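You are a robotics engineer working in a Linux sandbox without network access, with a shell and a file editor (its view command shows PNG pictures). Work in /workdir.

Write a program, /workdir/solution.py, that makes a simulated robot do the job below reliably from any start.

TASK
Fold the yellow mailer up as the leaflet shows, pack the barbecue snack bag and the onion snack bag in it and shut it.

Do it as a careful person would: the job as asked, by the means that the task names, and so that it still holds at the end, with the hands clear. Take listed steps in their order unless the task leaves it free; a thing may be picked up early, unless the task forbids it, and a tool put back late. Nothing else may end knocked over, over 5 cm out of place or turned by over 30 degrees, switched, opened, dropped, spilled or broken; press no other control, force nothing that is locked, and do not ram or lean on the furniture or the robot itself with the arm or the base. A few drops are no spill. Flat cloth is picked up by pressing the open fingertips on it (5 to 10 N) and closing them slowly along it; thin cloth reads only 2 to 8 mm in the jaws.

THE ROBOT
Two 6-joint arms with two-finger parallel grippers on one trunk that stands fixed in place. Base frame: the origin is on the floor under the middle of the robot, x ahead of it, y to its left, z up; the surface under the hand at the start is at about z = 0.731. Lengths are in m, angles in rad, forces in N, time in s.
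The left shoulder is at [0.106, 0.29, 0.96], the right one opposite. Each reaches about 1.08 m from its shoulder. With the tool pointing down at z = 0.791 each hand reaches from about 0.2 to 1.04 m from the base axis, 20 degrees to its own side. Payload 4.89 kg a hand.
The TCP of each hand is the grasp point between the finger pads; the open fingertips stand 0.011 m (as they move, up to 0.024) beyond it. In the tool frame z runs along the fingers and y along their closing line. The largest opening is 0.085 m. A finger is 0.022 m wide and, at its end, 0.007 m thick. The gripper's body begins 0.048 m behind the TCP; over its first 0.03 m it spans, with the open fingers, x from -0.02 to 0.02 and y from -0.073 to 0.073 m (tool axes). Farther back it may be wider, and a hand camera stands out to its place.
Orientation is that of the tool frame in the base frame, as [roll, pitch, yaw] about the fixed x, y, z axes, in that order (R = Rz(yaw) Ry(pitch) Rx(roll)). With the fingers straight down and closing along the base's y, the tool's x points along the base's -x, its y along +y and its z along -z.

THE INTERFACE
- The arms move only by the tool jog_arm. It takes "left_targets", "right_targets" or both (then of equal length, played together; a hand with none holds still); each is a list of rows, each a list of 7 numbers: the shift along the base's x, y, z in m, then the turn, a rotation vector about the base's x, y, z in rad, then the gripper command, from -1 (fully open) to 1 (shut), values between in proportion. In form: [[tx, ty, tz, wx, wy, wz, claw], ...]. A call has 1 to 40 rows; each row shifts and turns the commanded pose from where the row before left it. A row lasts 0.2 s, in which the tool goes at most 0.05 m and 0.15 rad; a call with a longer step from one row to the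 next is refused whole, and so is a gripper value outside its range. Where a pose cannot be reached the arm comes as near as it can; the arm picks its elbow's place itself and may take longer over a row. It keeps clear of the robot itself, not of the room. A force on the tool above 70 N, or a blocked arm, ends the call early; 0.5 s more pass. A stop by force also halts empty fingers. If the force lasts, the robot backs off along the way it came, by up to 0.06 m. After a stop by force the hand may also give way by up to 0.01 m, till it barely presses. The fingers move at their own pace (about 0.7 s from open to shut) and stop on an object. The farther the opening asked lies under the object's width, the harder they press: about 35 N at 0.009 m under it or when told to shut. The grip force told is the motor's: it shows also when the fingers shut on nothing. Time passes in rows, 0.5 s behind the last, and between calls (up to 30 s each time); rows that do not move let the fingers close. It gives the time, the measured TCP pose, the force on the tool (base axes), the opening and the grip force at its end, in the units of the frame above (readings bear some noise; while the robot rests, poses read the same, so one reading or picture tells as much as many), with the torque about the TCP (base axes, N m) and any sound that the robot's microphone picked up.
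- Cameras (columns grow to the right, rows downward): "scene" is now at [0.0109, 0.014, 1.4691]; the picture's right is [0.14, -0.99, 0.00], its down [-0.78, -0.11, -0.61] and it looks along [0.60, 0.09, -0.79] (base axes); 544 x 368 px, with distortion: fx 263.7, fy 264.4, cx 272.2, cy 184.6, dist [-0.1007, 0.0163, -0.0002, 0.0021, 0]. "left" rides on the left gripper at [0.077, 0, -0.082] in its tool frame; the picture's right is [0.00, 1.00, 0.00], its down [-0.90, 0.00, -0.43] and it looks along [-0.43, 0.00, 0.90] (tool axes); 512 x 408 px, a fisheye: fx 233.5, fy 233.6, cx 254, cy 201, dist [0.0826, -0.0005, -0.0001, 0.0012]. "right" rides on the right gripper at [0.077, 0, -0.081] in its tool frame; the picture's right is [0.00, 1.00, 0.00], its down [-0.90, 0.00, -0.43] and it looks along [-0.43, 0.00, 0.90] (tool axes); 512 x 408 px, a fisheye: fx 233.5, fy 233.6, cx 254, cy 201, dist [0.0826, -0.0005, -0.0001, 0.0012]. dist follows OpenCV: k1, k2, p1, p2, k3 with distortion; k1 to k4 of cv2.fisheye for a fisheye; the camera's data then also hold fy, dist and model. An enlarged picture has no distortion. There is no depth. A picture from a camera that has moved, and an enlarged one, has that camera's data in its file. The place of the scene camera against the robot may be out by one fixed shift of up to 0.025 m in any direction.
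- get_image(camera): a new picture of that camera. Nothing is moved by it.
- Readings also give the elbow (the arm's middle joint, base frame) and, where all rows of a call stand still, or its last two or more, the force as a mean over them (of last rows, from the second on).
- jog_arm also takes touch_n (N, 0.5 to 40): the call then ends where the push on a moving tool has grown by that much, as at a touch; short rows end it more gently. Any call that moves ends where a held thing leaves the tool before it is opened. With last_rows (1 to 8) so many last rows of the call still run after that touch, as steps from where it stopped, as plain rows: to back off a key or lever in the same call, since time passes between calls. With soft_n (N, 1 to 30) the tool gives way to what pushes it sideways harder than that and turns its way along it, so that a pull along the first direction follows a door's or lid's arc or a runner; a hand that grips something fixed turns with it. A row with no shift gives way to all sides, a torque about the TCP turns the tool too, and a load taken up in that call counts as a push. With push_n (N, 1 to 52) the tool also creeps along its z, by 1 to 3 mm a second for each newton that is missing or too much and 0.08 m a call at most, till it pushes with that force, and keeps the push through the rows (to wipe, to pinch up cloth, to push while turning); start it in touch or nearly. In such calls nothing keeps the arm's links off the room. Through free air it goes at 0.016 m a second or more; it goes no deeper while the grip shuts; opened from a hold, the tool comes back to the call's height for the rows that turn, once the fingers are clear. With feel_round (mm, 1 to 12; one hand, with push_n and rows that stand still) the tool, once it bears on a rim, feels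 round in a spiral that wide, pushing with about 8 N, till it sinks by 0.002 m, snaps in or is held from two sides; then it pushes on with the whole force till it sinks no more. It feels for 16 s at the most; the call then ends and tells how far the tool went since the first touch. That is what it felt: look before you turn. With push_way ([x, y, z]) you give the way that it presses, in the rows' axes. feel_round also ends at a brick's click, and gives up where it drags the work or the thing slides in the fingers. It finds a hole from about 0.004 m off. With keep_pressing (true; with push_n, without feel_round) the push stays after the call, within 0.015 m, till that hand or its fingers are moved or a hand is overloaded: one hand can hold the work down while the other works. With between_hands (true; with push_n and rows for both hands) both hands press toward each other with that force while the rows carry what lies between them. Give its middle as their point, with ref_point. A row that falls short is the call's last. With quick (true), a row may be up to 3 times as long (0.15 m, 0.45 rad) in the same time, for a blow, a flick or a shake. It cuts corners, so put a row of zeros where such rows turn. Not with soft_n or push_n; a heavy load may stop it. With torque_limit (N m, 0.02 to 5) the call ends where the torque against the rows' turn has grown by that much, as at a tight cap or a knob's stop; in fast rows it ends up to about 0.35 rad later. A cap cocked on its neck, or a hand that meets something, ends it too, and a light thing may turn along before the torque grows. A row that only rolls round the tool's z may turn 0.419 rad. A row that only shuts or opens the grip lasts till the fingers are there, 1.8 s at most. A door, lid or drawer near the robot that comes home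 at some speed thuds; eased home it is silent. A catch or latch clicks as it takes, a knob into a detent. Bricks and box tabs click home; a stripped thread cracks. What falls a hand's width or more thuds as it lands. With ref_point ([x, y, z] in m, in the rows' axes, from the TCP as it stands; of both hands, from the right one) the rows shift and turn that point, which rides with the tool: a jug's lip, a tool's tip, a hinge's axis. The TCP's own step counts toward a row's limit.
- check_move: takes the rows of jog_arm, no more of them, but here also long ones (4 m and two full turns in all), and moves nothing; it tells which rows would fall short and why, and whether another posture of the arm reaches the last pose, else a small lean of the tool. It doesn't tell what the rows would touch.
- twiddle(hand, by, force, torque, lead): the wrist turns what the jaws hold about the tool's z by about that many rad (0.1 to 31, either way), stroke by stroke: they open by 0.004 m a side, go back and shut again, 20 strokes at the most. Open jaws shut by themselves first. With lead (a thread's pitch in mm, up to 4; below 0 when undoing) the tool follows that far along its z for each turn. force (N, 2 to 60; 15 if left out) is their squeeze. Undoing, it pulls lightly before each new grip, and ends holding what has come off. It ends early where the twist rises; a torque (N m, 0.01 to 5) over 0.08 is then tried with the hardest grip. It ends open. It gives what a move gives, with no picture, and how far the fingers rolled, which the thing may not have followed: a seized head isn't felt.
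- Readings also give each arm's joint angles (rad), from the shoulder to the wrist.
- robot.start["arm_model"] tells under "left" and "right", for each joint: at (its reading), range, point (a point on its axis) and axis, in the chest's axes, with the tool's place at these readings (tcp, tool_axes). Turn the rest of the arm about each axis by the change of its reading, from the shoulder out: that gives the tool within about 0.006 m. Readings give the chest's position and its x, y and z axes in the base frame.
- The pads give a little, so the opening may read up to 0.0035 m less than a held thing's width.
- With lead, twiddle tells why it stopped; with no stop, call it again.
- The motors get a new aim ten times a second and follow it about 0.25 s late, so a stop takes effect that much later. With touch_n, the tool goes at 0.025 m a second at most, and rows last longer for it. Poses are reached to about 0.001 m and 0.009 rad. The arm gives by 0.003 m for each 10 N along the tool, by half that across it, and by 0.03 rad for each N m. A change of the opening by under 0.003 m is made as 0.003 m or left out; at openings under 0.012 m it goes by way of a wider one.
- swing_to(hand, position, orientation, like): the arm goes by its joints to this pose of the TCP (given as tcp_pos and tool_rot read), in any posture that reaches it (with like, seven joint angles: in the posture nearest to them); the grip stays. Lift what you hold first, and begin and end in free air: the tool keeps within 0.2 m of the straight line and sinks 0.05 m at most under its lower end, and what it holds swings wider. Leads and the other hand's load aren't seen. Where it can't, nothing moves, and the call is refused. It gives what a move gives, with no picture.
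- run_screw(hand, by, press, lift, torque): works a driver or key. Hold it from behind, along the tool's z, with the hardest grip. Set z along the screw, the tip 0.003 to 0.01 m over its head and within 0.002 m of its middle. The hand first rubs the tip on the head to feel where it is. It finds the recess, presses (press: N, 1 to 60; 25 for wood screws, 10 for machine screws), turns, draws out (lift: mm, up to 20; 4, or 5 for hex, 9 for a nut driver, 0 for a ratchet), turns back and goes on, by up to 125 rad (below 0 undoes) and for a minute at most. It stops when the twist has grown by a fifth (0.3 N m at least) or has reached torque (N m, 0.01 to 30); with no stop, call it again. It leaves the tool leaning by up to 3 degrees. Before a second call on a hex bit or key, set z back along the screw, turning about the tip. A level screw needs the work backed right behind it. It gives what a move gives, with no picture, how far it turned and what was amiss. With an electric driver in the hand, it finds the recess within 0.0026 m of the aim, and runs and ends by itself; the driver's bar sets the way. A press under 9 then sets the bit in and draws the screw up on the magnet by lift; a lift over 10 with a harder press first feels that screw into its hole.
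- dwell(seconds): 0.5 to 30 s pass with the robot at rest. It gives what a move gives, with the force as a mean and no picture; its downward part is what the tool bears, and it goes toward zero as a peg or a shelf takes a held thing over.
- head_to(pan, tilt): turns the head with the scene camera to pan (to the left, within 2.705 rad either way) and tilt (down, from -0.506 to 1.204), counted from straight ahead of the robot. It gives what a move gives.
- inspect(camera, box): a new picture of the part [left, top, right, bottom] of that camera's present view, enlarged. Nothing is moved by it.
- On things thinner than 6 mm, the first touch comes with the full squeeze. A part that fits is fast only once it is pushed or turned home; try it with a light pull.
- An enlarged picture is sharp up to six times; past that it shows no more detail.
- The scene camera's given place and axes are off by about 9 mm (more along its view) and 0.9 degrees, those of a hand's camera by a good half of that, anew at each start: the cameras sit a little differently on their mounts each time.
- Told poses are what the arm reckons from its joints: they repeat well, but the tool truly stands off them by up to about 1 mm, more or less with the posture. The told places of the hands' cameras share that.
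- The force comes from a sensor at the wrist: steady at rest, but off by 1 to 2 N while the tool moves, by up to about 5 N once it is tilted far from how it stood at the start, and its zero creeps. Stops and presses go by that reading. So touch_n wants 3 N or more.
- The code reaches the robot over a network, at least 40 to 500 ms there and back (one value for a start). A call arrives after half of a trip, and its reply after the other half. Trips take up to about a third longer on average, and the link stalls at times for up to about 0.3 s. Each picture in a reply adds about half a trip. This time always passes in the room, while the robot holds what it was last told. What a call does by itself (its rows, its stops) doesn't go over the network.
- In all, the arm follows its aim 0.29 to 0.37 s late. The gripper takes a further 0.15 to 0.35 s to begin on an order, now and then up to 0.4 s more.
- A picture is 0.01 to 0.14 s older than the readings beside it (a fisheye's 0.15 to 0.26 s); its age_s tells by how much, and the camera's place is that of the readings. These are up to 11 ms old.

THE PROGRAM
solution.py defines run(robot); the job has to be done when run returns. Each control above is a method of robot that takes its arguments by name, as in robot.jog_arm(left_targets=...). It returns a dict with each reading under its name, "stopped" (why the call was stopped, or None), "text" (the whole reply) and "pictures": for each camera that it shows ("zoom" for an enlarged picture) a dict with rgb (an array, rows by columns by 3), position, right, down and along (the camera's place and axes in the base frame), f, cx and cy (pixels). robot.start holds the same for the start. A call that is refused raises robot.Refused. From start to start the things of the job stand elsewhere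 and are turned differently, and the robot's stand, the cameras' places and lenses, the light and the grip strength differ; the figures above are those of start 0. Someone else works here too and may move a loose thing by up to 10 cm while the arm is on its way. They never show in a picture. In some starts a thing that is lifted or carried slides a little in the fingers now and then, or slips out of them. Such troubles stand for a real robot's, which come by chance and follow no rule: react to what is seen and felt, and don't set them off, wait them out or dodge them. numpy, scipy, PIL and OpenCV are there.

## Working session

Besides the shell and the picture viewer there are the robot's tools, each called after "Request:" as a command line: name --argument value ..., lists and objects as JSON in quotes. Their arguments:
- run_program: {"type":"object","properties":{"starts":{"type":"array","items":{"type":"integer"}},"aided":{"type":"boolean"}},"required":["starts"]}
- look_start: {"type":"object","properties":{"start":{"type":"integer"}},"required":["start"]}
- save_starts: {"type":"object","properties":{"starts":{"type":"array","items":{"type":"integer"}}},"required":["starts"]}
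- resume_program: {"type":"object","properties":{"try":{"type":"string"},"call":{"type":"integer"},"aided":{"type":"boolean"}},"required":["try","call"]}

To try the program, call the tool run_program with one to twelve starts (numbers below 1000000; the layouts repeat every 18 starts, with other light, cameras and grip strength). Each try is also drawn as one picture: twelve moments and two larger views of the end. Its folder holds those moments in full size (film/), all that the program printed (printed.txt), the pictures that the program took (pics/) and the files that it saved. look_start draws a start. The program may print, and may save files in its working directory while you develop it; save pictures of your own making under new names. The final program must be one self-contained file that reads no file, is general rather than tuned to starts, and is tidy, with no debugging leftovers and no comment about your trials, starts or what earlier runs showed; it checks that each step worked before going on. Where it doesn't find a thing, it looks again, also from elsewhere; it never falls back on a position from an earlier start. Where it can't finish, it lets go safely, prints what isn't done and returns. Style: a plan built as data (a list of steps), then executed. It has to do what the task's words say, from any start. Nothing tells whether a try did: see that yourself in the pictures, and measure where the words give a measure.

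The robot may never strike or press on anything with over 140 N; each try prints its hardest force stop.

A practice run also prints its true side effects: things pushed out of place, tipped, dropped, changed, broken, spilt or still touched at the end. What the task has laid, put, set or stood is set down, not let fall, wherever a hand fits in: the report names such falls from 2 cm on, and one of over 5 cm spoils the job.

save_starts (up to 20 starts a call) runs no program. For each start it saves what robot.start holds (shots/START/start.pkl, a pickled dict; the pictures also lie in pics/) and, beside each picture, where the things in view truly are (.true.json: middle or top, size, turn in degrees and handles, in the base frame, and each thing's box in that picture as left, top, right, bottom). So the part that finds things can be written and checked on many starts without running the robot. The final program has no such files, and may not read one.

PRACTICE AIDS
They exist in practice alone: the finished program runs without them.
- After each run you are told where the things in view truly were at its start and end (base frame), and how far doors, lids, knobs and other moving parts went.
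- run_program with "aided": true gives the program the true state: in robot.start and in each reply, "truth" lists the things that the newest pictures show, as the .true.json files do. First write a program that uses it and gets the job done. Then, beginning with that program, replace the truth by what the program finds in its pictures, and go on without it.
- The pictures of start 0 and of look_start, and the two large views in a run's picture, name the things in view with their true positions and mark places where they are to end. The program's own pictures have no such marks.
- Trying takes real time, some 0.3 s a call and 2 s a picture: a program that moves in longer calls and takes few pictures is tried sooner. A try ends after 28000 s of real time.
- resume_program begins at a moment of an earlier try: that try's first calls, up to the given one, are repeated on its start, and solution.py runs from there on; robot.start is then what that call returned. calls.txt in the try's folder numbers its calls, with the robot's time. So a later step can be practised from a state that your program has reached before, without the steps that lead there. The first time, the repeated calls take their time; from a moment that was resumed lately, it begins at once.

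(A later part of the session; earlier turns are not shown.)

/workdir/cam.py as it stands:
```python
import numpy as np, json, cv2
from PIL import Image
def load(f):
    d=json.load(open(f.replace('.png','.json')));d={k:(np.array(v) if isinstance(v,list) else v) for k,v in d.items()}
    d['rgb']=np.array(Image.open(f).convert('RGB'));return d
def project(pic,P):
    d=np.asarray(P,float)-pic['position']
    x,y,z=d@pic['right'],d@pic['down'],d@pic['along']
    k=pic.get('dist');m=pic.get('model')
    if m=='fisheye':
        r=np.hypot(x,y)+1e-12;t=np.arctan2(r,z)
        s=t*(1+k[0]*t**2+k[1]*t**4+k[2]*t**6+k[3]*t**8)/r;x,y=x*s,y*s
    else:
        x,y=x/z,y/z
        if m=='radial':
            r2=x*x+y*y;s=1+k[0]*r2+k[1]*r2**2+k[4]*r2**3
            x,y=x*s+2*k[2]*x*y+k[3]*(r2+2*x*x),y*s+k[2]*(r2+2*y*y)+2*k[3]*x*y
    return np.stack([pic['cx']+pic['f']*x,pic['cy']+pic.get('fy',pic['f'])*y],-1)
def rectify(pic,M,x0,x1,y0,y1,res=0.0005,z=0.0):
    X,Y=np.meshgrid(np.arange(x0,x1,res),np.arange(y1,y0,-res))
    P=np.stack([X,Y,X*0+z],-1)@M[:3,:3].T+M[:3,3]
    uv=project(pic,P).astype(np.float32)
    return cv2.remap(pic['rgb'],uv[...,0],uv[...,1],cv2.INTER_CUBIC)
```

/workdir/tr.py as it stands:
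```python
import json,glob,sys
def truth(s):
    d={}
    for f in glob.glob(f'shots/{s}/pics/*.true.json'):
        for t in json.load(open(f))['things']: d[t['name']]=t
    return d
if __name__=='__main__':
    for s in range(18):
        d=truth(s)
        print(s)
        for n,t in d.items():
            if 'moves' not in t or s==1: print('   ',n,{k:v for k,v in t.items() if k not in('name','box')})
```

```bash
cd /workdir && cat src/f_plan.py && cat src/c_motions.py && cat z_dev.py build.py
```

```text
# ---------------------------------------------------------------- the plan

# Where a step can be done: the least gap to the holder, the yaws, and for a yaw the distances from the table's edge.
Site = namedtuple('Site', 'gap yaws depths')
FRONT_OVERHANGS = Site(0.32, [0], lambda yaw: [0.095])
FLAP_OVERHANGS = Site(0.41, [-124, -131, -138, -145], lambda yaw: [-0.042 - put(flat(0, 0, yaw), [0.04, 0.304, 0])[1]])
ON_TABLE = Site(0.27, range(-40, 25, 8), lambda yaw: [0.09, 0.13, 0.17])

# A step brings the mailer to a place of its site with room for its motions and the further ones, and does its work.
# The goal of a fold gives the range in which each of its creases has to come to rest.
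Step = namedtuple('Step', 'name work site motions goal further', defaults=[None, (), None, ()])
SQUARE, STRAIGHT = (78, 102), (-40, 16)


def fold(job, step):
    for motion in step.motions:
        job.act(motion)
    if not job.measure(step.goal):
        raise Trouble('the card has not come to its angle')


def fold_and_lock(job, step):
    for motion in step.motions:
        job.act(motion)
    if job.arms.clicks < 2:
        raise Trouble('the tabs did not click home')
    job.look(HANDS, [dict.fromkeys(step.goal, 89.5)])


def ear_step(s, wall, *motions, further=()):
    ear = f'{SIDE[s]} {wall} ear'
    return Step(f'fold the {ear} in', fold, ON_TABLE, on_side(s, *motions), {ear: SQUARE}, on_side(s, *further))


def side_step(s):
    goal = {f'{SIDE[s]} {panel}': (70, 110) for panel in ('outer', 'top', 'inner')}
    return Step(f'roll the {SIDE[s]} side wall in and lock it', fold_and_lock, ON_TABLE, on_side(s, hold_lid, roll_side), goal)


CLOSING = [hold_lid_low, fold_first_wing, fold_flap, hold_flap, fold_second_wing, pin_rim, shut_lid]

PLAN = [
    Step('find the mailer and the bags', survey),
    Step('raise the front wall', fold, FRONT_OVERHANGS, [pin_for_front, raise_front],
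         {'front': SQUARE, 'left front ear': STRAIGHT, 'right front ear': STRAIGHT}),
    Step('raise the back wall', fold, FLAP_OVERHANGS, on_side(-1, pin_for_back, raise_back), {'back': (78, 94)}),
    ear_step(-1, 'front', hold_front, fold_front_ear, further=[hold_lid, fold_back_ear]),
    ear_step(-1, 'back', hold_lid, fold_back_ear),
    ear_step(1, 'front', hold_front, fold_front_ear, further=[hold_lid, fold_back_ear, hold_lid, roll_side]),
    ear_step(1, 'back', hold_lid, fold_back_ear),
    side_step(1),
    side_step(-1),
    Step('pack the barbecue snack bag', pack, ON_TABLE, [packing_reach], 'barbecue', CLOSING),
    Step('pack the onion snack bag', pack, ON_TABLE, [packing_reach], 'onion'),
    Step('fold the right wing in', fold, ON_TABLE, [hold_lid_low, fold_first_wing], {'right wing': SQUARE}),
    Step('fold the tuck flap over', fold, ON_TABLE, [hold_lid_low, fold_flap], {'flap': (55, 80)}),
    Step('fold the left wing in', fold, ON_TABLE, [hold_flap, fold_second_wing], {'left wing': SQUARE}),
    Step('shut the lid', fold, ON_TABLE, [pin_rim, shut_lid], {'lid': (83, 97), 'flap': (78, 125)}),
]


def perform(job, step):
    if step.site:
        bring(job, step.site, [*step.motions, *step.further])
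    step.work(job, step)
    with suppress(Trouble):
        job.park()


def attempt(job, step, tries=6):
    """Tells whether the step got done; after each trouble the hands let go and the mailer is looked at anew."""
    job.arms.clicks = 0
    for tried in range(tries):
        try:
            if tried and isinstance(step.goal, dict):
                job.measure(step.goal)
            perform(job, step)
            return True
        except Trouble as trouble:
            print(f'{step.name}: {trouble}')
            with suppress(Trouble):
                job.let_go()
    return False


def run(robot):
    job = Job(robot)
    for i, step in enumerate(PLAN):
        if not attempt(job, step):
            if job.put_down:
                with suppress(Trouble):
                    put_aside(job)
            print('Not done: ' + '; '.join(left.name for left in PLAN[i:]))
            return
    print('The mailer is folded up, packed and shut.')
# ---------------------------------------------------------------- motions, in the mailer's frame
# Each function takes the crease angles and gives a list of moves, the first of them through free air.
# Card springs back, so a panel is folded well past its goal and kept there for some seconds.

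Move = namedtuple('Move', 'paths widths speed wait press holds', defaults=[{}, 0.2, 0, 0, False])


def move(hand, path=(), width=None, **how):
    """A move of one hand. At its end it may wait, press down with a force, or have to hold something."""
    widths = {} if width is None else {hand: np.atleast_1d(width)}
    return Move({hand: np.reshape(path, (-1, 4, 4))}, widths, **how)


def together(first, second):
    return first._replace(paths={**first.paths, **second.paths}, widths={**first.widths, **second.widths})


def on_side(s, *motions):
    """Motions written for work on the right side, for side s."""
    other = dict(zip(HANDS, HANDS[::s]))

    def mirrored(motion, angles):
        angles = {re.sub('left|right', lambda side: other[side[0]], name): angles[name] for name in PANELS if name in angles}
        return [m._replace(paths={other[hand]: handed(path, s) for hand, path in m.paths.items()},
                           widths={other[hand]: widths for hand, widths in m.widths.items()}) for m in motion(angles)]

    return [partial(mirrored, motion) for motion in motions]


def pin(hand, T, width, force, via):
    return [move(hand, [*via, backed(raised(T, 0.008), 0.035)], width), move(hand, raised(T, 0.008), speed=0.08),
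            move(hand, raised(T, -0.004), speed=0.03, press=force)]


def grasp(hand, T, width, way, via=()):
    return [move(hand, [*via, backed(T, way)], width), move(hand, T, speed=0.12), move(hand, width=0, wait=0.4, holds=True)]


def release(hand, T, way):
    return [move(hand, width=0.036, wait=0.4), move(hand, backed(T, way))]


def overfold(hand, place, keys, back_to, way, via=()):
    """Pushes a small panel through the key rows (its angle first), and lets it spring back."""
    rows = between(keys, 12)
    path = [place(*row) for row in rows]
    home = [T for T, row in zip(path, rows) if row[0] > back_to][::-1]
    return [move(hand, [*via, backed(path[0], way)], 0), move(hand, path[0], speed=0.15),
            move(hand, path, speed=0.1, wait=5), move(hand, [*home, backed(home[-1], way)])]


FRONT_PIN = finger([-0.04, 0.068, 0.005], tool(-30, 0, 180), 0.05)
BACK_PIN = finger([-0.146, -0.015, 0.007], tool(-36, 0, 180), 0.05)
RIM_PIN = finger([0.0903, -0.012, 0.0714], tool(35, 0, 0), 0.04)


def pin_for_front(angles):
    return pin('left', FRONT_PIN, 0.05, 18, [raised(FRONT_PIN, 0.12)])


def raise_front(angles):
    """Lifts the front wall where it overhangs the table."""
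    R = tool(20, -28, 0)
    lifting = [under(panel_pose('front', {'front': a}), 0.055, -0.128, (0, -1), R, 0.02) for a in range(0, 61, 6)]
    pushing = [against(panel_pose('front', {'front': a}), 0.05, -0.108, R) for a in np.linspace(66, 156, 12)]
    outside = pose([0, -0.022, 0]) @ lifting[0]
    return [move('right', [raised(outside, 0.14), raised(outside, 0.06)], 0), move('right', outside, speed=0.07),
            move('right', lifting, speed=0.08), move('right', pushing, speed=0.1, wait=6),
            move('right', [*pushing[:0:-1], backed(pushing[1], 0.1)]), move('left', backed(FRONT_PIN, 0.16))]


def pin_for_back(angles):
    return pin('right', BACK_PIN, 0.05, 18, [raised(BACK_PIN, 0.12)])


def raise_back(angles):
    """Lifts the tuck flap where it overhangs the table, and works down the lid to the back wall."""
    def lifting(a, depth):
        return under(panel_pose('back', {'back': a}), -0.04, 0.304, (0, 1), tool(20, 30 + a * 24 / 35, 75), depth)

    def pushing(a, u, v, *lean):
        return against(panel_pose('back', {'back': a}), u, v, tool(*lean))

    keys = [(40, -0.04, 0.271, 20, 54, 75), (50, -0.035, 0.251, 18, 54, 76), (65, -0.03, 0.206, 15, 52, 78),
            (80, -0.03, 0.156, 12, 50, 80), (92, -0.03, 0.114, 10, 45, 82), (150, -0.03, 0.11, 5, 25, 86)]
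    home = [pushing(*row) for row in between([keys[-1], (74, -0.03, 0.112, 10, 48, 82)], 8)]
    outside, inside = (raised(lifting(0, depth), -0.004) for depth in (-0.02, 0.026))
    return [move('left', [raised(outside, 0.14), raised(outside, 0.05)], 0), move('left', [outside, inside], speed=0.07),
            move('left', [lifting(a, 0.026 + a * 0.0001) for a in range(0, 36, 5)], speed=0.1),
            move('left', [pushing(*row) for row in between(keys, 4)], speed=0.1, wait=6),
            move('left', [*home, backed(home[-1], 0.1), finger([0, 0.25, 0.25], tool(0, 30, 100))]),
            move('right', raised(BACK_PIN, 0.13))]


def front_grip(angle, x, lean, camera):
    return panel_pose('front', {'front': angle - 90}) @ finger([x, -0.056, 0.036], tool(lean, 0, camera))


def hold_front(angles):
    T = front_grip(angles['front'], -0.035, -25, 180)
    return grasp('left', T, 0.045, 0.07, [backed(T, 0.15)]) + [move('left', front_grip(87, -0.035, -25, 180), speed=0.05)]


def fold_front_ear(angles):
    def place(a, u, *lean):
        return against(panel_pose('right front ear', {'front': 86, 'right front ear': a}), u, -0.098, tool(*lean))

    keys = [(-30, 0.1214, 20, -20, 0), (0, 0.1214, 20, -20, 0), (90, 0.1214, 25, 0, -10), (148, 0.1194, 25, 12, -20)]
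    return overfold('right', place, keys, 65, 0.12) + release('left', front_grip(87, -0.035, -25, 180), 0.13)


def lid_grip(angle, height):
    return panel_pose('back', {'back': angle - 90}) @ finger([-0.058, 0.056, height], tool(-50, 0, 180))


def hold_lid(angles, height=0.15):
    """Takes the lid by its left wing and sets it upright."""
    upright = [lid_grip(a, height) for a in np.linspace(angles['back'], 90, 4)]
    return grasp('left', upright[0], 0.06, 0.09, [backed(upright[0], 0.12)]) + [move('left', upright, speed=0.08)]


def fold_back_ear(angles):
    def place(a, u, v, *lean):
        return against(panel_pose('right back ear', {'back': 89, 'right back ear': a}), u, v, tool(*lean))

    keys = [(-25, 0.1224, 0.096, 45, 10, 0), (0, 0.1224, 0.096, 45, 6, 0), (45, 0.1224, 0.098, 44, -12, -5),
            (90, 0.1214, 0.101, 35, -19, -25), (125, 0.1204, 0.102, 26, -20, -45), (153, 0.1184, 0.102, 18, -24, -60)]
    return overfold('right', place, keys, 65, 0.1) + release('left', lid_grip(90, 0.15), 0.12)


def roll_side(angles):
    """Tips the mailer to get under its side panel, rolls that over the ears and presses its tabs home."""
    def panel(a, rolled=0):
        return panel_pose('right inner', {'right outer': a, 'right top': rolled / 2, 'right inner': rolled / 2})

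    def lifting(a):
        return under(panel(a), 0.2325, 0, (1, 0), tool(33), 0.022)

    def pushing(a, rolled, u, lean):
        return against(panel(a, rolled), u, -0.008, tool(lean), 0.055, 1)

    def astride(width, z):
        return finger([0.0875 - width / 2, -0.004, z], tool(), width)

    heel = -0.0858 if angles.get('left outer', 0) > 45 else -0.2325
    level = lid_grip(90, 0.15)
    tipped = about([heel, 0, 0], [0, -1, 0], np.degrees(0.045 / (0.2325 - heel))) @ level
    outside, aside = pose([0.035, 0, 0]) @ lifting(12), finger([0.17, -0.03, 0.17], tool(15))
    widths = np.linspace(0.051, 0.007, 12)
    rolling = [move('right', raised(outside, 0.12), 0), move('left', tipped, speed=0.06, holds=True),
               move('right', outside, speed=0.08), move('right', lifting(12), speed=0.07),
               together(move('right', lifting(20), speed=0.07), move('left', level)),
               move('right', [lifting(a) for a in range(25, 51, 5)], speed=0.1),
               move('right', pushing(64, 0, 0.205, 33), 0.055, speed=0.03),
               move('right', [pushing(*row) for row in between([(64, 0, 0.205, 33), (90, 0, 0.2, 28)], 5)], speed=0.1),
               move('right', [pushing(90, *row) for row in between([(0, 0.2, 28), (90, 0.205, 0)], 8)], speed=0.08)]
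    if angles.get('right outer', 0) > 70 and angles['right top'] + angles['right inner'] > 140:
        rolling = [move('right', [aside, astride(0.055, 0.12)], 0.055)]
    return [*rolling, move('right', [astride(0.055, 0.066), astride(0.055, 0.025)], speed=0.06),
            move('right', [astride(width, 0.025) for width in widths], widths),
            move('right', width=0.02), move('right', width=0, wait=2), move('right', width=0.025),
            move('right', astride(0.008, 0.085)), move('right', width=0),
            move('right', astride(0.008, 0.07), speed=0.025, wait=0.4, press=13),
            move('right', [astride(0.008, 0.11), aside]), *release('left', level, 0.12)]


def wing_place(a, u, v, *lean):
    return against(panel_pose('right wing', {'back': 90, 'right wing': a}), u, v, tool(*lean))


def hold_lid_low(angles):
    return hold_lid(angles, 0.135)


def fold_first_wing(angles):
    keys = [(-25, 0.1235, 0.19, 20, 5), (0, 0.1235, 0.19, 20, 3), (90, 0.1235, 0.19, 20, -12), (156, 0.1215, 0.19, 15, -24)]
    return overfold('right', wing_place, keys, 65, 0.1) + release('left', lid_grip(90, 0.135), 0.12)


def fold_flap(angles):
    def place(a):
        return against(panel_pose('flap', {'back': 90, 'flap': a}), 0.025, 0.284, tool(22))

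    via = [finger([0.1, 0.02, 0.29], tool(22))]
    return overfold('right', place, [(-20,), (118,)], 50, 0.055, via) + release('left', lid_grip(90, 0.135), 0.12)


def flap_grip(angle):
    R = axes([-0.64, -0.77, 0], [0.77, -0.64, 0])
    return panel_pose('flap', {'back': 90, 'flap': angle}) @ finger([0.03, 0.272, 0.001], R)


def hold_flap(angles):
    via = [finger([0.12, -0.04, 0.27], tool(40, -30, -45))]
    return grasp('right', flap_grip(angles['flap']), 0.035, 0.08, via)


def fold_second_wing(angles):
    keys = [(-25, 0.1235, 0.184, 30, 5, -90), (0, 0.1235, 0.184, 30, 0, -90), (45, 0.1235, 0.184, 38, -15, -75),
            (90, 0.1235, 0.184, 42, -32, -60), (125, 0.1225, 0.184, 42, -45, -55), (157, 0.1215, 0.184, 36, -52, -60)]
    return (overfold('left', lambda *row: handed(wing_place(*row), -1), keys, 65, 0.1)
            + release('right', flap_grip(angles['flap']), 0.1))


def pin_rim(angles):
    return pin('right', RIM_PIN, 0.04, 11, [finger([0.18, -0.07, 0.2], tool(35, -10, 0)), backed(RIM_PIN, 0.08)])


def shut_lid(angles):
    """One finger leads the lid down while the other keeps the flap bent, till that is behind the front wall."""
    def on_lid(a, v, lean, width):
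        R = tool(0, -lean, 180)
        point = put(panel_pose('lid', {'back': 90, 'lid': a}), [-0.015, v, 0])
        return finger(point - R[:, 1] * width / 2, R, width)

    def astride(a, width=0.046, flap=116):
        short = width * np.cos(np.radians(180 - flap - 0.73 * a)) / np.sin(np.radians(flap))
        return a, 0.2395 - short, 0.27 * a, width

    leading = [on_lid(*astride(a)) for a in np.linspace(0, 63, 16)]
    opening = np.linspace(astride(63), (67, 0.191, 14, 0.075), 7)
    pressing = [on_lid(*row) for row in between([opening[-1], (91, 0.196, 0, 0.075)], 6)]
    watching = finger([0.12, -0.012, 0.19], tool(15, 0, 0))
    return [move('left', [finger([-0.17, 0, 0.29], tool(-10, 0, -150)), raised(leading[0], 0.09)], 0.046),
            move('left', leading, speed=0.05), move('left', [on_lid(*row) for row in opening], opening[:, 3], speed=0.05),
            move('left', pressing, speed=0.025, press=5), move('left', wait=4),
            move('left', [raised(pressing[-1], 0.08), handed(watching, -1)], speed=0.08),
            move('right', [backed(RIM_PIN, 0.06), watching])]




# ================================================================ DEV
import pickle as _pk, base64 as _b64, time as _time, traceback as _tb, zlib as _zl
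np.set_printoptions(precision=3,suppress=True,linewidth=250)
def LOG(*a):
    with open('log.txt','a') as f: print(*a,file=f)
_D={'n':RESUME_CALL,'truth':{},'fresh':{},'clock':0,'looks':0}
_call0=Arms.call
def _call(self,control,**k):
    _D['n']+=1
    r=_call0(self,control,**k)
    _D['clock']=r.get('clock',_D['clock'])
    t=r.get('truth')
    if t:
        if isinstance(t,dict): t=t.get('things',[])
        f={x['name'].replace('yellow mailer ',''):x for x in t}
        for n in('yellow mailer','wooden bag holder','barbecue snack bag','onion snack bag'):
            if n in f and n in _D['truth']:
                d=np.subtract(f[n]['centre'],_D['truth'][n]['centre'])
                if np.linalg.norm(d)>0.012: LOG('     jump',_D['n'],n[:6],d,'to',f[n]['centre'],f[n]['yaw'],f[n].get('tilt'),[q.name for q in _tb.extract_stack()][-7:-3])
        _D['truth'].update(f)
        if control in('get_image','inspect'): _D['fresh'].update(f)
    if control=='jog_arm':
        _D['fresh']={}
        extra=[l[:150] for l in r['text'].split('\n') if not l.startswith(('stops so far','left_','right_','chest','head','clock','left joints','right joints')) and 'changed by as much' not in l]
        F=[round(float(np.linalg.norm(self.force(h))),1) for h in HANDS]
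        for h in HANDS:
            if 0.005<r[h+'_width']<0.0085 and self.width[h]==0: LOG('  pinch',_D['n'],h,r[h+'_width'],r[h+'_gripper_force'])
        if extra and not('row 3 (left' in extra[0]) or max(F)>22 or min(F)>9: LOG('     >',_D['n'],'F',F,'w',r['left_width'],r['right_width'],*extra)
    return r
Arms.call=_call
def _short(n): return n.replace(' wall','').replace('right ','R').replace('left ','L').replace(' ear','E').replace('lid wing','wing').replace('tuck ','')
def _plain(st): return {k:(v.__name__ if k=='shape' else v) for k,v in st.items()} if st else st
def _live(st): return {k:(globals()[v] if k=='shape' else v) for k,v in st.items()} if st else st
def _vdump(v): return (v.camera,{k:(np.asarray(x,np.uint8) if k=='rgb' else x) for k,x in v.data.items()},v.balls,v.grey)
_loc0=Job.locate
def _loc(job,state,spreads,*a,**k):
    found,views=_loc0(job,state,spreads,*a,**k);state=state[0]
    kind=state['shape'].__name__[:6];t=_D['fresh'].get({'mailer':'yellow mailer','holder':'wooden bag holder'}.get(kind));st=found or state
    sh=[fit([v],st,{'x':1e-6},[0.003])[1] for v in views]
    msg='  look %d t=%.0f %s %s %s'%(_D['n'],_D['clock'],kind,'' if found else 'LOST',' '.join('%d/%d'%(x.sum(),len(x)) for x in sh))
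    msg+=' moved %.1f'%(1000*strayed(state,st))
    if t:
        msg+=' err %.1f %.1f %.1f yaw %.1f'%(1000*(st['x']-t['centre'][0]),1000*(st['y']-t['centre'][1]),1000*(st['z']-t['foot_top_z'][0]),(st['yaw']-t['yaw']+90)%180-90)
    msg+=' '+' '.join('%s=%.0f'%(_short(str(n)),st.get(n,0)) for n in spreads if n not in PLACE)
    if kind=='mailer' and len(views)>1: msg+=' | '+' '.join('%s=%.0f'%(_short(n),v['now']) for n,v in sorted(_D['fresh'].items()) if abs(v.get('now',0))>2)
    LOG(msg)
    _pk.dump((_plain(state),_plain(found),spreads,[_vdump(v) for v in views],dict(_D['fresh']),job.table,_plain(job.mailer),_plain(job.holder)),open('look%04d.pkl'%_D['n'],'wb'))
    return found,views
Job.locate=_loc
_press0=Arms.press
def _press(self,hand,force):
    f=self.force(hand)[2];z=self.aim[hand][2,3]
    try: _press0(self,hand,force)
    finally: LOG('  press %s %.1f -> %.1f of %.1f dz %.1f'%(hand,f,self.force(hand)[2],force,1000*(self.aim[hand][2,3]-z)))
Arms.press=_press
_meas0=Job.measure
def _meas(job,goal):
    r=_meas0(job,goal);T={_short(n):v.get('now') for n,v in _D['fresh'].items()}
    LOG('  measure',r,' '.join('%s=%s/%s'%(_short(n),round(job.mailer[n]),T.get(_short(n))) for n in goal));return r
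Job.measure=_meas
_perform0=perform
def perform(job,step):
    i=FULL_PLAN.index(step)
    LOG('## step',i,step.name,'call',_D['n'],'t=%.0f'%_D['clock'])
    keep={k:(_plain(v) if isinstance(v,dict) and 'shape' in v else v) for k,v in vars(job).items() if k not in('arms','wide')}
    keep['greys']={c:[float(np.percentile(g,35))]*3000 if g else [] for c,g in job.greys.items()}
    w=job.wide and _vdump(job.wide)
    if w: w[1]['rgb']=w[1]['rgb']*0
    _pk.dump((_D['n'],keep,w,job.arms.aim,job.arms.width),open('step%02d.pkl'%(i+100*_D.setdefault(i,0)),'wb'));_D[i]+=1
    if i>=STOP_AT: raise SystemExit
    try: return _perform0(job,step)
    except Trouble as e:
        LOG('TROUBLE',_D['n'],e,[f.name for f in _tb.extract_tb(e.__traceback__)][2:]);raise
_init0=Job.__init__
def _init(job,robot):
    _init0(job,robot);_D['job']=job
    if RESUME:
        n,keep,w,job.arms.aim,job.arms.width=_pk.loads(_zl.decompress(_b64.b64decode(RESUME)))
        for k,v in keep.items(): setattr(job,k,_live(v) if isinstance(v,dict) and 'shape' in v else v)
        if w: job.wide=View(*w[:3])
Job.__init__=_init
_run0=run
FULL_PLAN=list(PLAN)
def run(robot):
    del PLAN[:FIRST]
    try: _run0(robot)
    except SystemExit: pass
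    except Exception as e: print('CRASH',e);LOG(_tb.format_exc()[-900:])
    job=_D['job']
    for c in('scene','left','right'): job.arms.call('get_image',camera=c)
    LOG('END t=%.0f'%_D['clock'],' '.join('%s=%.0f'%(_short(n),v['now']) for n,v in sorted(_D['truth'].items()) if abs(v.get('now',0))>2))
    T=_D['truth'];m=T.get('yellow mailer')
    if m and job.mailer:
        M=inverse(flat(*m['centre'][:2],job.mailer['yaw'],job.mailer['z']))
        LOG('BAGS',*[(n[:3],(1000*put(M,T[n]['centre'])).round(),round((T[n]['yaw']-m['yaw']+90)%180-90),T[n].get('tilt')) for n in('barbecue snack bag','onion snack bag') if n in T])
"""build.py final | dev [stop] | resume RUN STEP [stop]"""
import sys,glob,base64,pickle,zlib,os
s=''.join(open(f).read() for f in sorted(glob.glob('/workdir/src/[a-y]_*.py')))
a=sys.argv[1:]
if a[0]!='final':
    R,first,call,stop='',0,0,99
    if a[0]=='resume':
        d=glob.glob(f'/workdir/runs/{a[1]}' if '_' in a[1] else f'/workdir/runs/{int(a[1]):03d}_*')[0];first=int(a[2]);b=open(f'{d}/step{first:02d}.pkl','rb').read()
        call=pickle.loads(b)[0];R=base64.b64encode(zlib.compress(b)).decode();print(os.path.basename(d),'call',call);a=a[2:]
    if a[1:]: stop=int(a[1])
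    s+=f'\nRESUME={R!r}\nFIRST={first}\nRESUME_CALL={call}\nSTOP_AT={stop}\n'+open('/workdir/z_dev.py').read()
    if os.path.exists('/workdir/z_extra.py'): s+=open('/workdir/z_extra.py').read()
open('/workdir/solution.py','w').write(s);compile(s,'s','exec')
```

```bash
cd /workdir && ls runs/074_start36 && cut -c1-260 runs/074_start36/log.txt | tail -90
```

```text
calls.txt
film
film.png
log.txt
look0027.pkl
look0041.pkl
look0043.pkl
look0050.pkl
look0052.pkl
look0063.pkl
look0065.pkl
look0074.pkl
look0076.pkl
look0085.pkl
look0087.pkl
look0096.pkl
look0098.pkl
look0103.pkl
look0114.pkl
pics
printed.txt
solution.py
step01.pkl
step02.pkl
step101.pkl
step201.pkl
## step 1 raise the front wall call 25 t=0
  t 26 50.1 [-0.1, -0.0, 0.1]  50.4 [-0.6, 0.1, 0.4]  
  look 27 t=50 mailer  130/130 moved 0.2 err 1.2 1.1 0.6 yaw 0.1 
  t 28 8.1 [0.4, -0.2, 0.1]  7.8 [-0.9, -0.0, -0.2]  
  t 29 0.2 [0.2, -0.4, 1.4] [-0.5, 0.2, 4.2] 0.7 [-0.8, -0.2, 1.9] [-0.9, -0.7, 4.0] 
  t 30 0.3 [0.2, -0.4, -0.5] [0.4, -0.2, 0.1] 0.7 [-0.8, -0.2, -0.6] [-0.1, 0.2, 0.5] 
     jump 31 yellow [-0.025  0.024  0.001] to [0.494, 0.284, 0.74] -51.0 0 ['bring', 'shift_mailer', 'slide_blank', 'go']
  t 31 1.2 [-3.4, -14.3, 0.4] [0.0, -0.5, 0.7] 1.6 [17.6, -0.5, 0.3] [0.0, -0.3, 0.3] ["stopped in row 37 (left hand): the force on the tool changed by as much as was asked; the commanded pose now lies on the row's line, as far along as the tool got"]
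  t 32 1.0 [0.4, -0.4, -0.4] [0.2, 0.2, 0.0] 1.9 [0.3, -0.6, 0.0] [-0.3, -0.3, -0.1] 
  t 33 0.7 [-31.7, -75.7, -0.7] [-0.1, -0.3, -0.4] 1.4 [112.5, -21.4, -0.5] [-0.3, -0.2, -0.3] ['stopped in row 8 (left hand): th']
  t 34 2.0 [-0.1, -0.1, 0.0] [-0.1, 0.4, -0.2] 2.4 [0.6, -0.8, -0.1] [-0.5, -0.6, -0.2] 
     jump 35 yellow [-0.015  0.017  0.   ] to [0.482, 0.293, 0.74] -59.0 0 ['bring', 'shift_mailer', 'slide_blank', 'go']
  t 35 2.6 [0.2, -1.1, 0.6] [-0.3, -0.7, 0.1] 2.7 [-0.3, -0.4, 0.2] [0.2, -1.0, 0.3] 
  t 36 2.5 [0.6, -1.2, 0.5] [0.0, -0.7, 0.4] 3.0 [-0.2, -0.5, 0.5] [-0.1, -0.4, 0.2] 
  t 37 61.9 [-0.7, -1.6, -0.1]  62.7 [-0.2, -0.5, 0.2]  
  t 38 247.0 [0.4, -0.3, 0.4]  247.1 [0.1, -0.8, 0.4]  
  look 41 t=83 mailer  297/297 moved 75.8 err 0.9 0.1 0.6 yaw 0.4 
  t 42 49.9 [0.4, -0.9, -0.1]  50.6 [0.7, -1.0, 0.6]  
  look 43 t=87 mailer  257/260 moved 0.1 err 0.9 0.1 0.6 yaw 0.4 
  t 44 7.9 [0.5, -0.7, -0.1]  8.4 [0.3, -0.8, 0.4]  
  t 45 0.2 [0.6, -0.5, 1.4] [-0.1, -0.5, 3.7] 0.9 [0.4, -0.9, 2.1] [-1.0, -0.6, 4.2] 
  t 46 0.2 [0.6, -0.5, -0.6] [0.1, -0.3, 0.4] 1.7 [0.2, -0.9, 0.2] [0.3, 0.2, 0.2] 
     jump 47 yellow [-0.032 -0.009  0.   ] to [0.45, 0.284, 0.74] -80.0 0 ['bring', 'shift_mailer', 'slide_blank', 'go']
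  t 47 1.3 [1.3, -0.9, 0.5] [0.1, 0.7, 0.7] 1.3 [0.0, -1.0, -0.2] [0.8, 0.5, 0.4] 
  t 48 60.5 [0.7, -1.1, -0.3]  61.8 [0.5, -1.5, 0.3]  
  t 49 246.1 [0.8, -1.1, -0.5]  246.9 [-0.6, -1.9, 0.2]  
  look 50 t=104 mailer  283/283 moved 27.9 err 1.1 0.4 0.6 yaw 0.4 
  look 52 t=108 mailer  201/201 moved 0.2 err 1.0 0.5 0.6 yaw 0.5 
  look 63 t=128 mailer  289/289 moved 19.6 err 0.6 0.5 0.6 yaw 0.5 
  look 65 t=132 mailer  196/196 moved 0.2 err 0.4 0.6 0.6 yaw 0.6 
     > 67 F [6.2, 0.5] w 0.0 0.0 stopped in row 5 (left hand): the force on the tool passed its limit at 70 N (the readings are from after the stop); the commanded pose is now the mea
TROUBLE 67 an arm fell short of its way (stopped in row 5 (left hand): the force on the tool passed its limit at 70 N (the readings are from after the stop); the commanded pose is now the measured one) ['bring', 'shift_mailer', 'slide_blank', 'act', 'go', 'fol
  look 74 t=144 mailer  294/294 284/285 297/297 moved 0.4 err 0.2 0.4 0.6 yaw 0.5 front=-3 | 
  measure False front=-2/None LfrontE=0/-0.0 RfrontE=0/-0.0
## step 1 raise the front wall call 74 t=144
  look 76 t=153 mailer  195/195 moved 0.3 err 0.4 0.5 0.6 yaw 0.5 
     > 78 F [1.0, 0.6] w 0.0 0.0 stopped in row 5 (left hand): the force on the tool passed its limit at 90 N (the readings are from after the stop); the commanded pose is now the mea
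TROUBLE 78 an arm fell short of its way (stopped in row 5 (left hand): the force on the tool passed its limit at 90 N (the readings are from after the stop); the commanded pose is now the measured one) ['bring', 'shift_mailer', 'slide_blank', 'act', 'go', 'fol
  look 85 t=166 mailer  294/294 284/284 299/299 moved 0.3 err 0.2 0.4 0.6 yaw 0.5 front=-3 | 
  measure False front=-2/None LfrontE=0/-0.0 RfrontE=0/-0.0
## step 1 raise the front wall call 85 t=166
  look 87 t=175 mailer  195/195 moved 0.3 err 0.4 0.6 0.6 yaw 0.5 
  look 96 t=189 mailer  302/302 moved 3.8 err 1.4 0.9 0.6 yaw 0.1 
  look 98 t=194 mailer  254/256 moved 0.3 err 1.3 0.6 0.6 yaw 0.0 
  press left 20.8 -> 20.6 of 18.2 dz 0.9
  look 103 t=202 mailer  231/232 moved 0.0 err 1.3 0.6 0.6 yaw 0.1 
  look 114 t=225 mailer  266/266 272/273 290/297 moved 4.3 err 1.0 0.7 0.6 yaw -0.2 front=90 | front=88 LfrontE=-13 RfrontE=-13
  measure True front=90/88.4 LfrontE=-11/-12.6 RfrontE=-13/-12.6
## step 2 raise the back wall call 115 t=236
END t=236 front=88 LfrontE=-13 RfrontE=-13
BAGS ('bar', array([358., 119.,  66.]), -85, 0) ('oni', array([292., 113.,  66.]), -85, 0)
```

```bash
cd /workdir && sed -n '64,90p' runs/074_start36/calls.txt | cut -c1-300; cat runs/074_start36/printed.txt; cat dev.py; cat t12.py
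```

```text
64 132.0 s jog_arm
65 132.1 s inspect
66 133.7 s jog_arm
67 135.2 s jog_arm
68 137.5 s jog_arm
69 139.7 s jog_arm
70 143.1 s jog_arm
71 144.2 s dwell
72 144.3 s inspect
73 144.5 s get_image
74 144.7 s get_image
75 153.2 s jog_arm
76 153.3 s inspect
77 154.8 s jog_arm
78 156.7 s jog_arm
79 158.9 s jog_arm
80 161.1 s jog_arm
81 164.5 s jog_arm
82 165.7 s dwell
83 165.8 s inspect
84 165.9 s get_image
85 166.1 s get_image
86 174.7 s jog_arm
87 174.9 s inspect
88 176.4 s jog_arm
89 178.2 s jog_arm
90 179.2 s jog_arm
raise the front wall: an arm fell short of its way (stopped in row 5 (left hand): the force on the tool passed its limit at 70 N (the readings are from after the stop); the commanded pose is now the measured one)
raise the front wall: an arm fell short of its way (stopped in row 5 (left hand): the force on the tool passed its limit at 90 N (the readings are from after the stop); the commanded pose is now the measured one)
import glob,pickle,json,time,sys
from PIL import Image
for f in sorted(glob.glob('/workdir/src/[a-y]_*.py')): exec(compile(open(f).read(),f,'exec'))
from tr import truth
np.set_printoptions(precision=4,suppress=True,linewidth=200)
def start(s): return pickle.load(open(f'/workdir/shots/{s}/start.pkl','rb'))
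def ballsof(r):
    out=[]
    for h in HANDS:
        T=pose(r[h+'_tcp_pos'],Rotation.from_euler('xyz',r[h+'_tool_rot']).as_matrix());out+=[hand_balls(T[None],r[h+'_width'])[0],arm_balls(h,T[None])[0]]
    return np.vstack(out)
def overlay(v,st,k=2):
    im=cv2.resize(v.rgb.astype(np.uint8),None,fx=k,fy=k,interpolation=cv2.INTER_CUBIC)
    n,s,at,no,sc=outline_marks(v,st)
    if len(at):
        o=warm_edges(v,at,no,np.maximum(0.003*sc,2.5),st)
        for p,e,c in zip(at,o,sc): cv2.circle(im,tuple(int(round(x)) for x in (p+.5)*k-.5),1,(0,0,255) if abs(e)<max(1.2,.0025*c) else (255,0,0),-1)
    return im
def tile(ims,cols,out='/workdir/pics/m.png',scale=1):
    ims=[cv2.resize(np.ascontiguousarray(i).astype(np.uint8),None,fx=scale,fy=scale,interpolation=cv2.INTER_AREA) for i in ims]
    h=max(i.shape[0] for i in ims);w=max(i.shape[1] for i in ims);W=np.zeros((h*-(-len(ims)//cols),w*cols,3),np.uint8)
    for k,i in enumerate(ims): W[h*(k//cols):,w*(k%cols):][:i.shape[0],:i.shape[1]]=i if i.ndim==3 else i[...,None]
    Image.fromarray(W).save(out)

from cam import load
res=pickle.load(open('/workdir/calib.pkl','rb'));Es={s:E@flat(0,0.014) for s,E in pickle.load(open('/workdir/tables.pkl','rb')).items()}
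def wire(v,st,k=2):
    im=cv2.resize(v.rgb.astype(np.uint8),None,fx=k,fy=k,interpolation=cv2.INTER_CUBIC)
    for n,T,o in shown_faces(st,v.place(st)[:3,3]):
        ring=np.vstack([np.linspace(a,b,4,endpoint=False) for a,b in zip(o,np.roll(o,-1,0))])
        cv2.polylines(im,[((v.pixels(put(T,ring),st)+.5)*k-.5).round().astype(np.int32)],True,(0,0,255),1)
    return im
def live(st): return {k:(globals()[v] if k=='shape' else v) for k,v in st.items()} if st else st
def looks(run,n=None):
    for f in sorted(glob.glob(f'/workdir/runs/{run}/look*.pkl')):
        k=int(f[-8:-4])
        if n is not None and k not in n: continue
        st,fo,sp,vs,tr,table,m,h=pickle.load(open(f,'rb'))[:8];V=[]
        for c,d,b,g in vs: v=View(c,d,b);v.grey=g;v.table=table;V.append(v)
        yield dict(n=k,state=live(st),found=live(fo),spreads=sp,views=V,truth=tr,table=table,mailer=live(m),holder=live(h),run=f.split('/')[-2])
import os;os.environ['OMP_NUM_THREADS']=os.environ['OPENBLAS_NUM_THREADS']='1'
exec(open('dev.py').read())
from scipy.ndimage import distance_transform_edt as edt,map_coordinates as mc
from multiprocessing import Pool
K=2000;O=np.array([0.4,0.3])
m=filled((1500,1600),[(p.outline+O)*K for p in PANELS.values()]);m=cv2.morphologyEx(m,cv2.MORPH_CLOSE,np.ones((15,15)))
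S=((edt(1-m)-edt(m))/K).astype(np.float32);GY,GX=np.gradient(cv2.GaussianBlur(S,(0,0),2));C0=np.array(np.nonzero(m)).mean(1)[::-1]/K-O;RHO=0.14
def push(M,paths,mu=0.7):
    c=put(M,[*C0,0])[:2];a=np.radians(yaw_of(M));P=[np.vstack([np.linspace(p,q,int(2+np.max([np.linalg.norm(w[i+1]-w[i]) for w in paths])/0.0007),endpoint=False) for i,(p,q) in enumerate(zip(w,w[1:]))]) for w in paths];out=[]
    for i in range(1,len(P[0])):
        c0,a0=c.copy(),a;acc=np.zeros((2,2))
        for it in range(4):
            for k in (0,1):
                R=np.array([[np.cos(a),-np.sin(a)],[np.sin(a),np.cos(a)]]);r=P[k][i]-c;u,v=np.clip(((r@R+C0+O)*K).round().astype(int),0,1499)
                pen=0.0095-S[v,u]
                if pen<=0: continue
                n=-R@unit([GX[v,u],GY[v,u]]);t=np.array([-n[1],n[0]])
                for j,d in enumerate((n,t)):
                    l=r[0]*d[1]-r[1]*d[0];w=1+l*l/RHO**2
                    need=pen if j==0 else (P[k][i]-P[k][i-1]-(c-c0))@d-(a-a0)*l
                    J=need/w
                    if j: J=np.clip(acc[k,1]+J,-mu*acc[k,0],mu*acc[k,0])-acc[k,1]
                    acc[k,j]+=J;c=c+J*d;a+=J*l/RHO**2
        if i%15==0 or i==len(P[0])-1: out.append(flat(*c,np.degrees(a),M[2,3])@flat(*-C0))
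    return out
class Ar: pass
def shift_mailer(job,goal):
    _,way,tips=max(slides(job,goal),key=itemgetter(0));L=job.log
    out=push(way[0],[(way@tips[h])[:,:2,3] for h in HANDS]);r=out[-1];I=inverse(job.table)
    L['n']+=1
    for h in HANDS:
        L['tip']=min(L['tip'],(I@way@tips[h])[:,1,3].min());L['room']=min(L['room'],job.room(h,way@tips[h]))
        if job.room(h,way@tips[h])<0: job.tr.append('[%s j%d t%d r%d]'%(h[0],1000*joint_room(h,way@tips[h]).min(),1000*trunk_room(body_balls(h,way@tips[h])),1000*job.room(h,way@tips[h])))
    L['cross']=min(L['cross'],gaps(*(body_balls(h,way@tips[h],0) for h in HANDS)).min())
    L['holder']=min(L['holder'],job.card_room(out)-min(0,job.card_room(out[:1])));L['cg']=min(L['cg'],*[put(I@M,[*C0,0])[1] for M in out])
    L['back']=min(L['back'],*[0.47-put(I@M,np.c_[p.outline,0*p.outline[:,0]])[:,1].max() for M in out for p in PANELS.values()])
    job.tr.append('%.2f,%.2f,%d(%d)'%((I@r)[0,3]-job.hx,(I@r)[1,3],yaw_of(I@r),yaw_of(I@way[-1])))
    job.mailer={**job.mailer,'x':r[0,3],'y':r[1,3],'yaw':yaw_of(r)}
def one(N):
    n=N%18;J=Job.__new__(Job);t=truth(n)['wooden bag holder'];J.arms=Ar()
    J.table=Es[n];J.mailer=dict(res[n],shape=mailer_shape);J.holder=dict(res[n],shape=holder_shape,x=t['centre'][0],y=t['centre'][1],yaw=t['yaw'],filled=(-1,1))
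    if N<1000: d=np.subtract(truth(N)['yellow mailer']['centre'],truth(n)['yellow mailer']['centre'])
    else:
        g=np.random.default_rng(N);mid=(place_of(J.mailer)+place_of(J.holder))[:3,3]/2
        d=np.array([g.uniform(.36,.57)+put(inverse(J.table),[0,0,0])[1],g.uniform(-.25,.17)-mid[1],0])
    J.table=pose(d)@J.table
    for q in(J.mailer,J.holder): q['x']+=d[0];q['y']+=d[1];q['z']+=d[2]
    J.hx=put(inverse(J.table),place_of(J.holder)[:3,3])[0];r=inverse(J.table)@place_of(J.mailer)
    J.arms.aim={h:pose([0.55,-s*0.35+0.1,1.0],J.table[:3,:3]@tool(s*10)) for s,h in SIDE.items()}
    J.log=dict(n=0,tip=1,room=1,cross=1,holder=1,cg=1,back=1);J.tr=['%.2f,%.2f,%d'%(r[0,3]-J.hx,r[1,3],yaw_of(r))]
    try: bring(J,PLAN[1].site,PLAN[1].motions)
    except Trouble: J.log['n']=99
    return N,J.log,J.tr
Ns=[int(x) for x in sys.argv[1:]] or [*range(18),21,27,113,117,*range(1000,1054)]
R=Pool(2).map(one,Ns);print(np.bincount([min(9,r[1]['n']) for r in R]))
lim=dict(tip=-0.0045,room=0,cross=0.005,holder=-0.004,cg=0.04,back=-0.022)
for N,L,tr in R:
    bad={k:round(1000*L[k]) for k in lim if L[k]<lim[k]}
    if bad or L['n']>4 or sys.argv[1:]: print(N,N%18,L['n'],bad,*tr[:7 if sys.argv[1:] else 1])
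```

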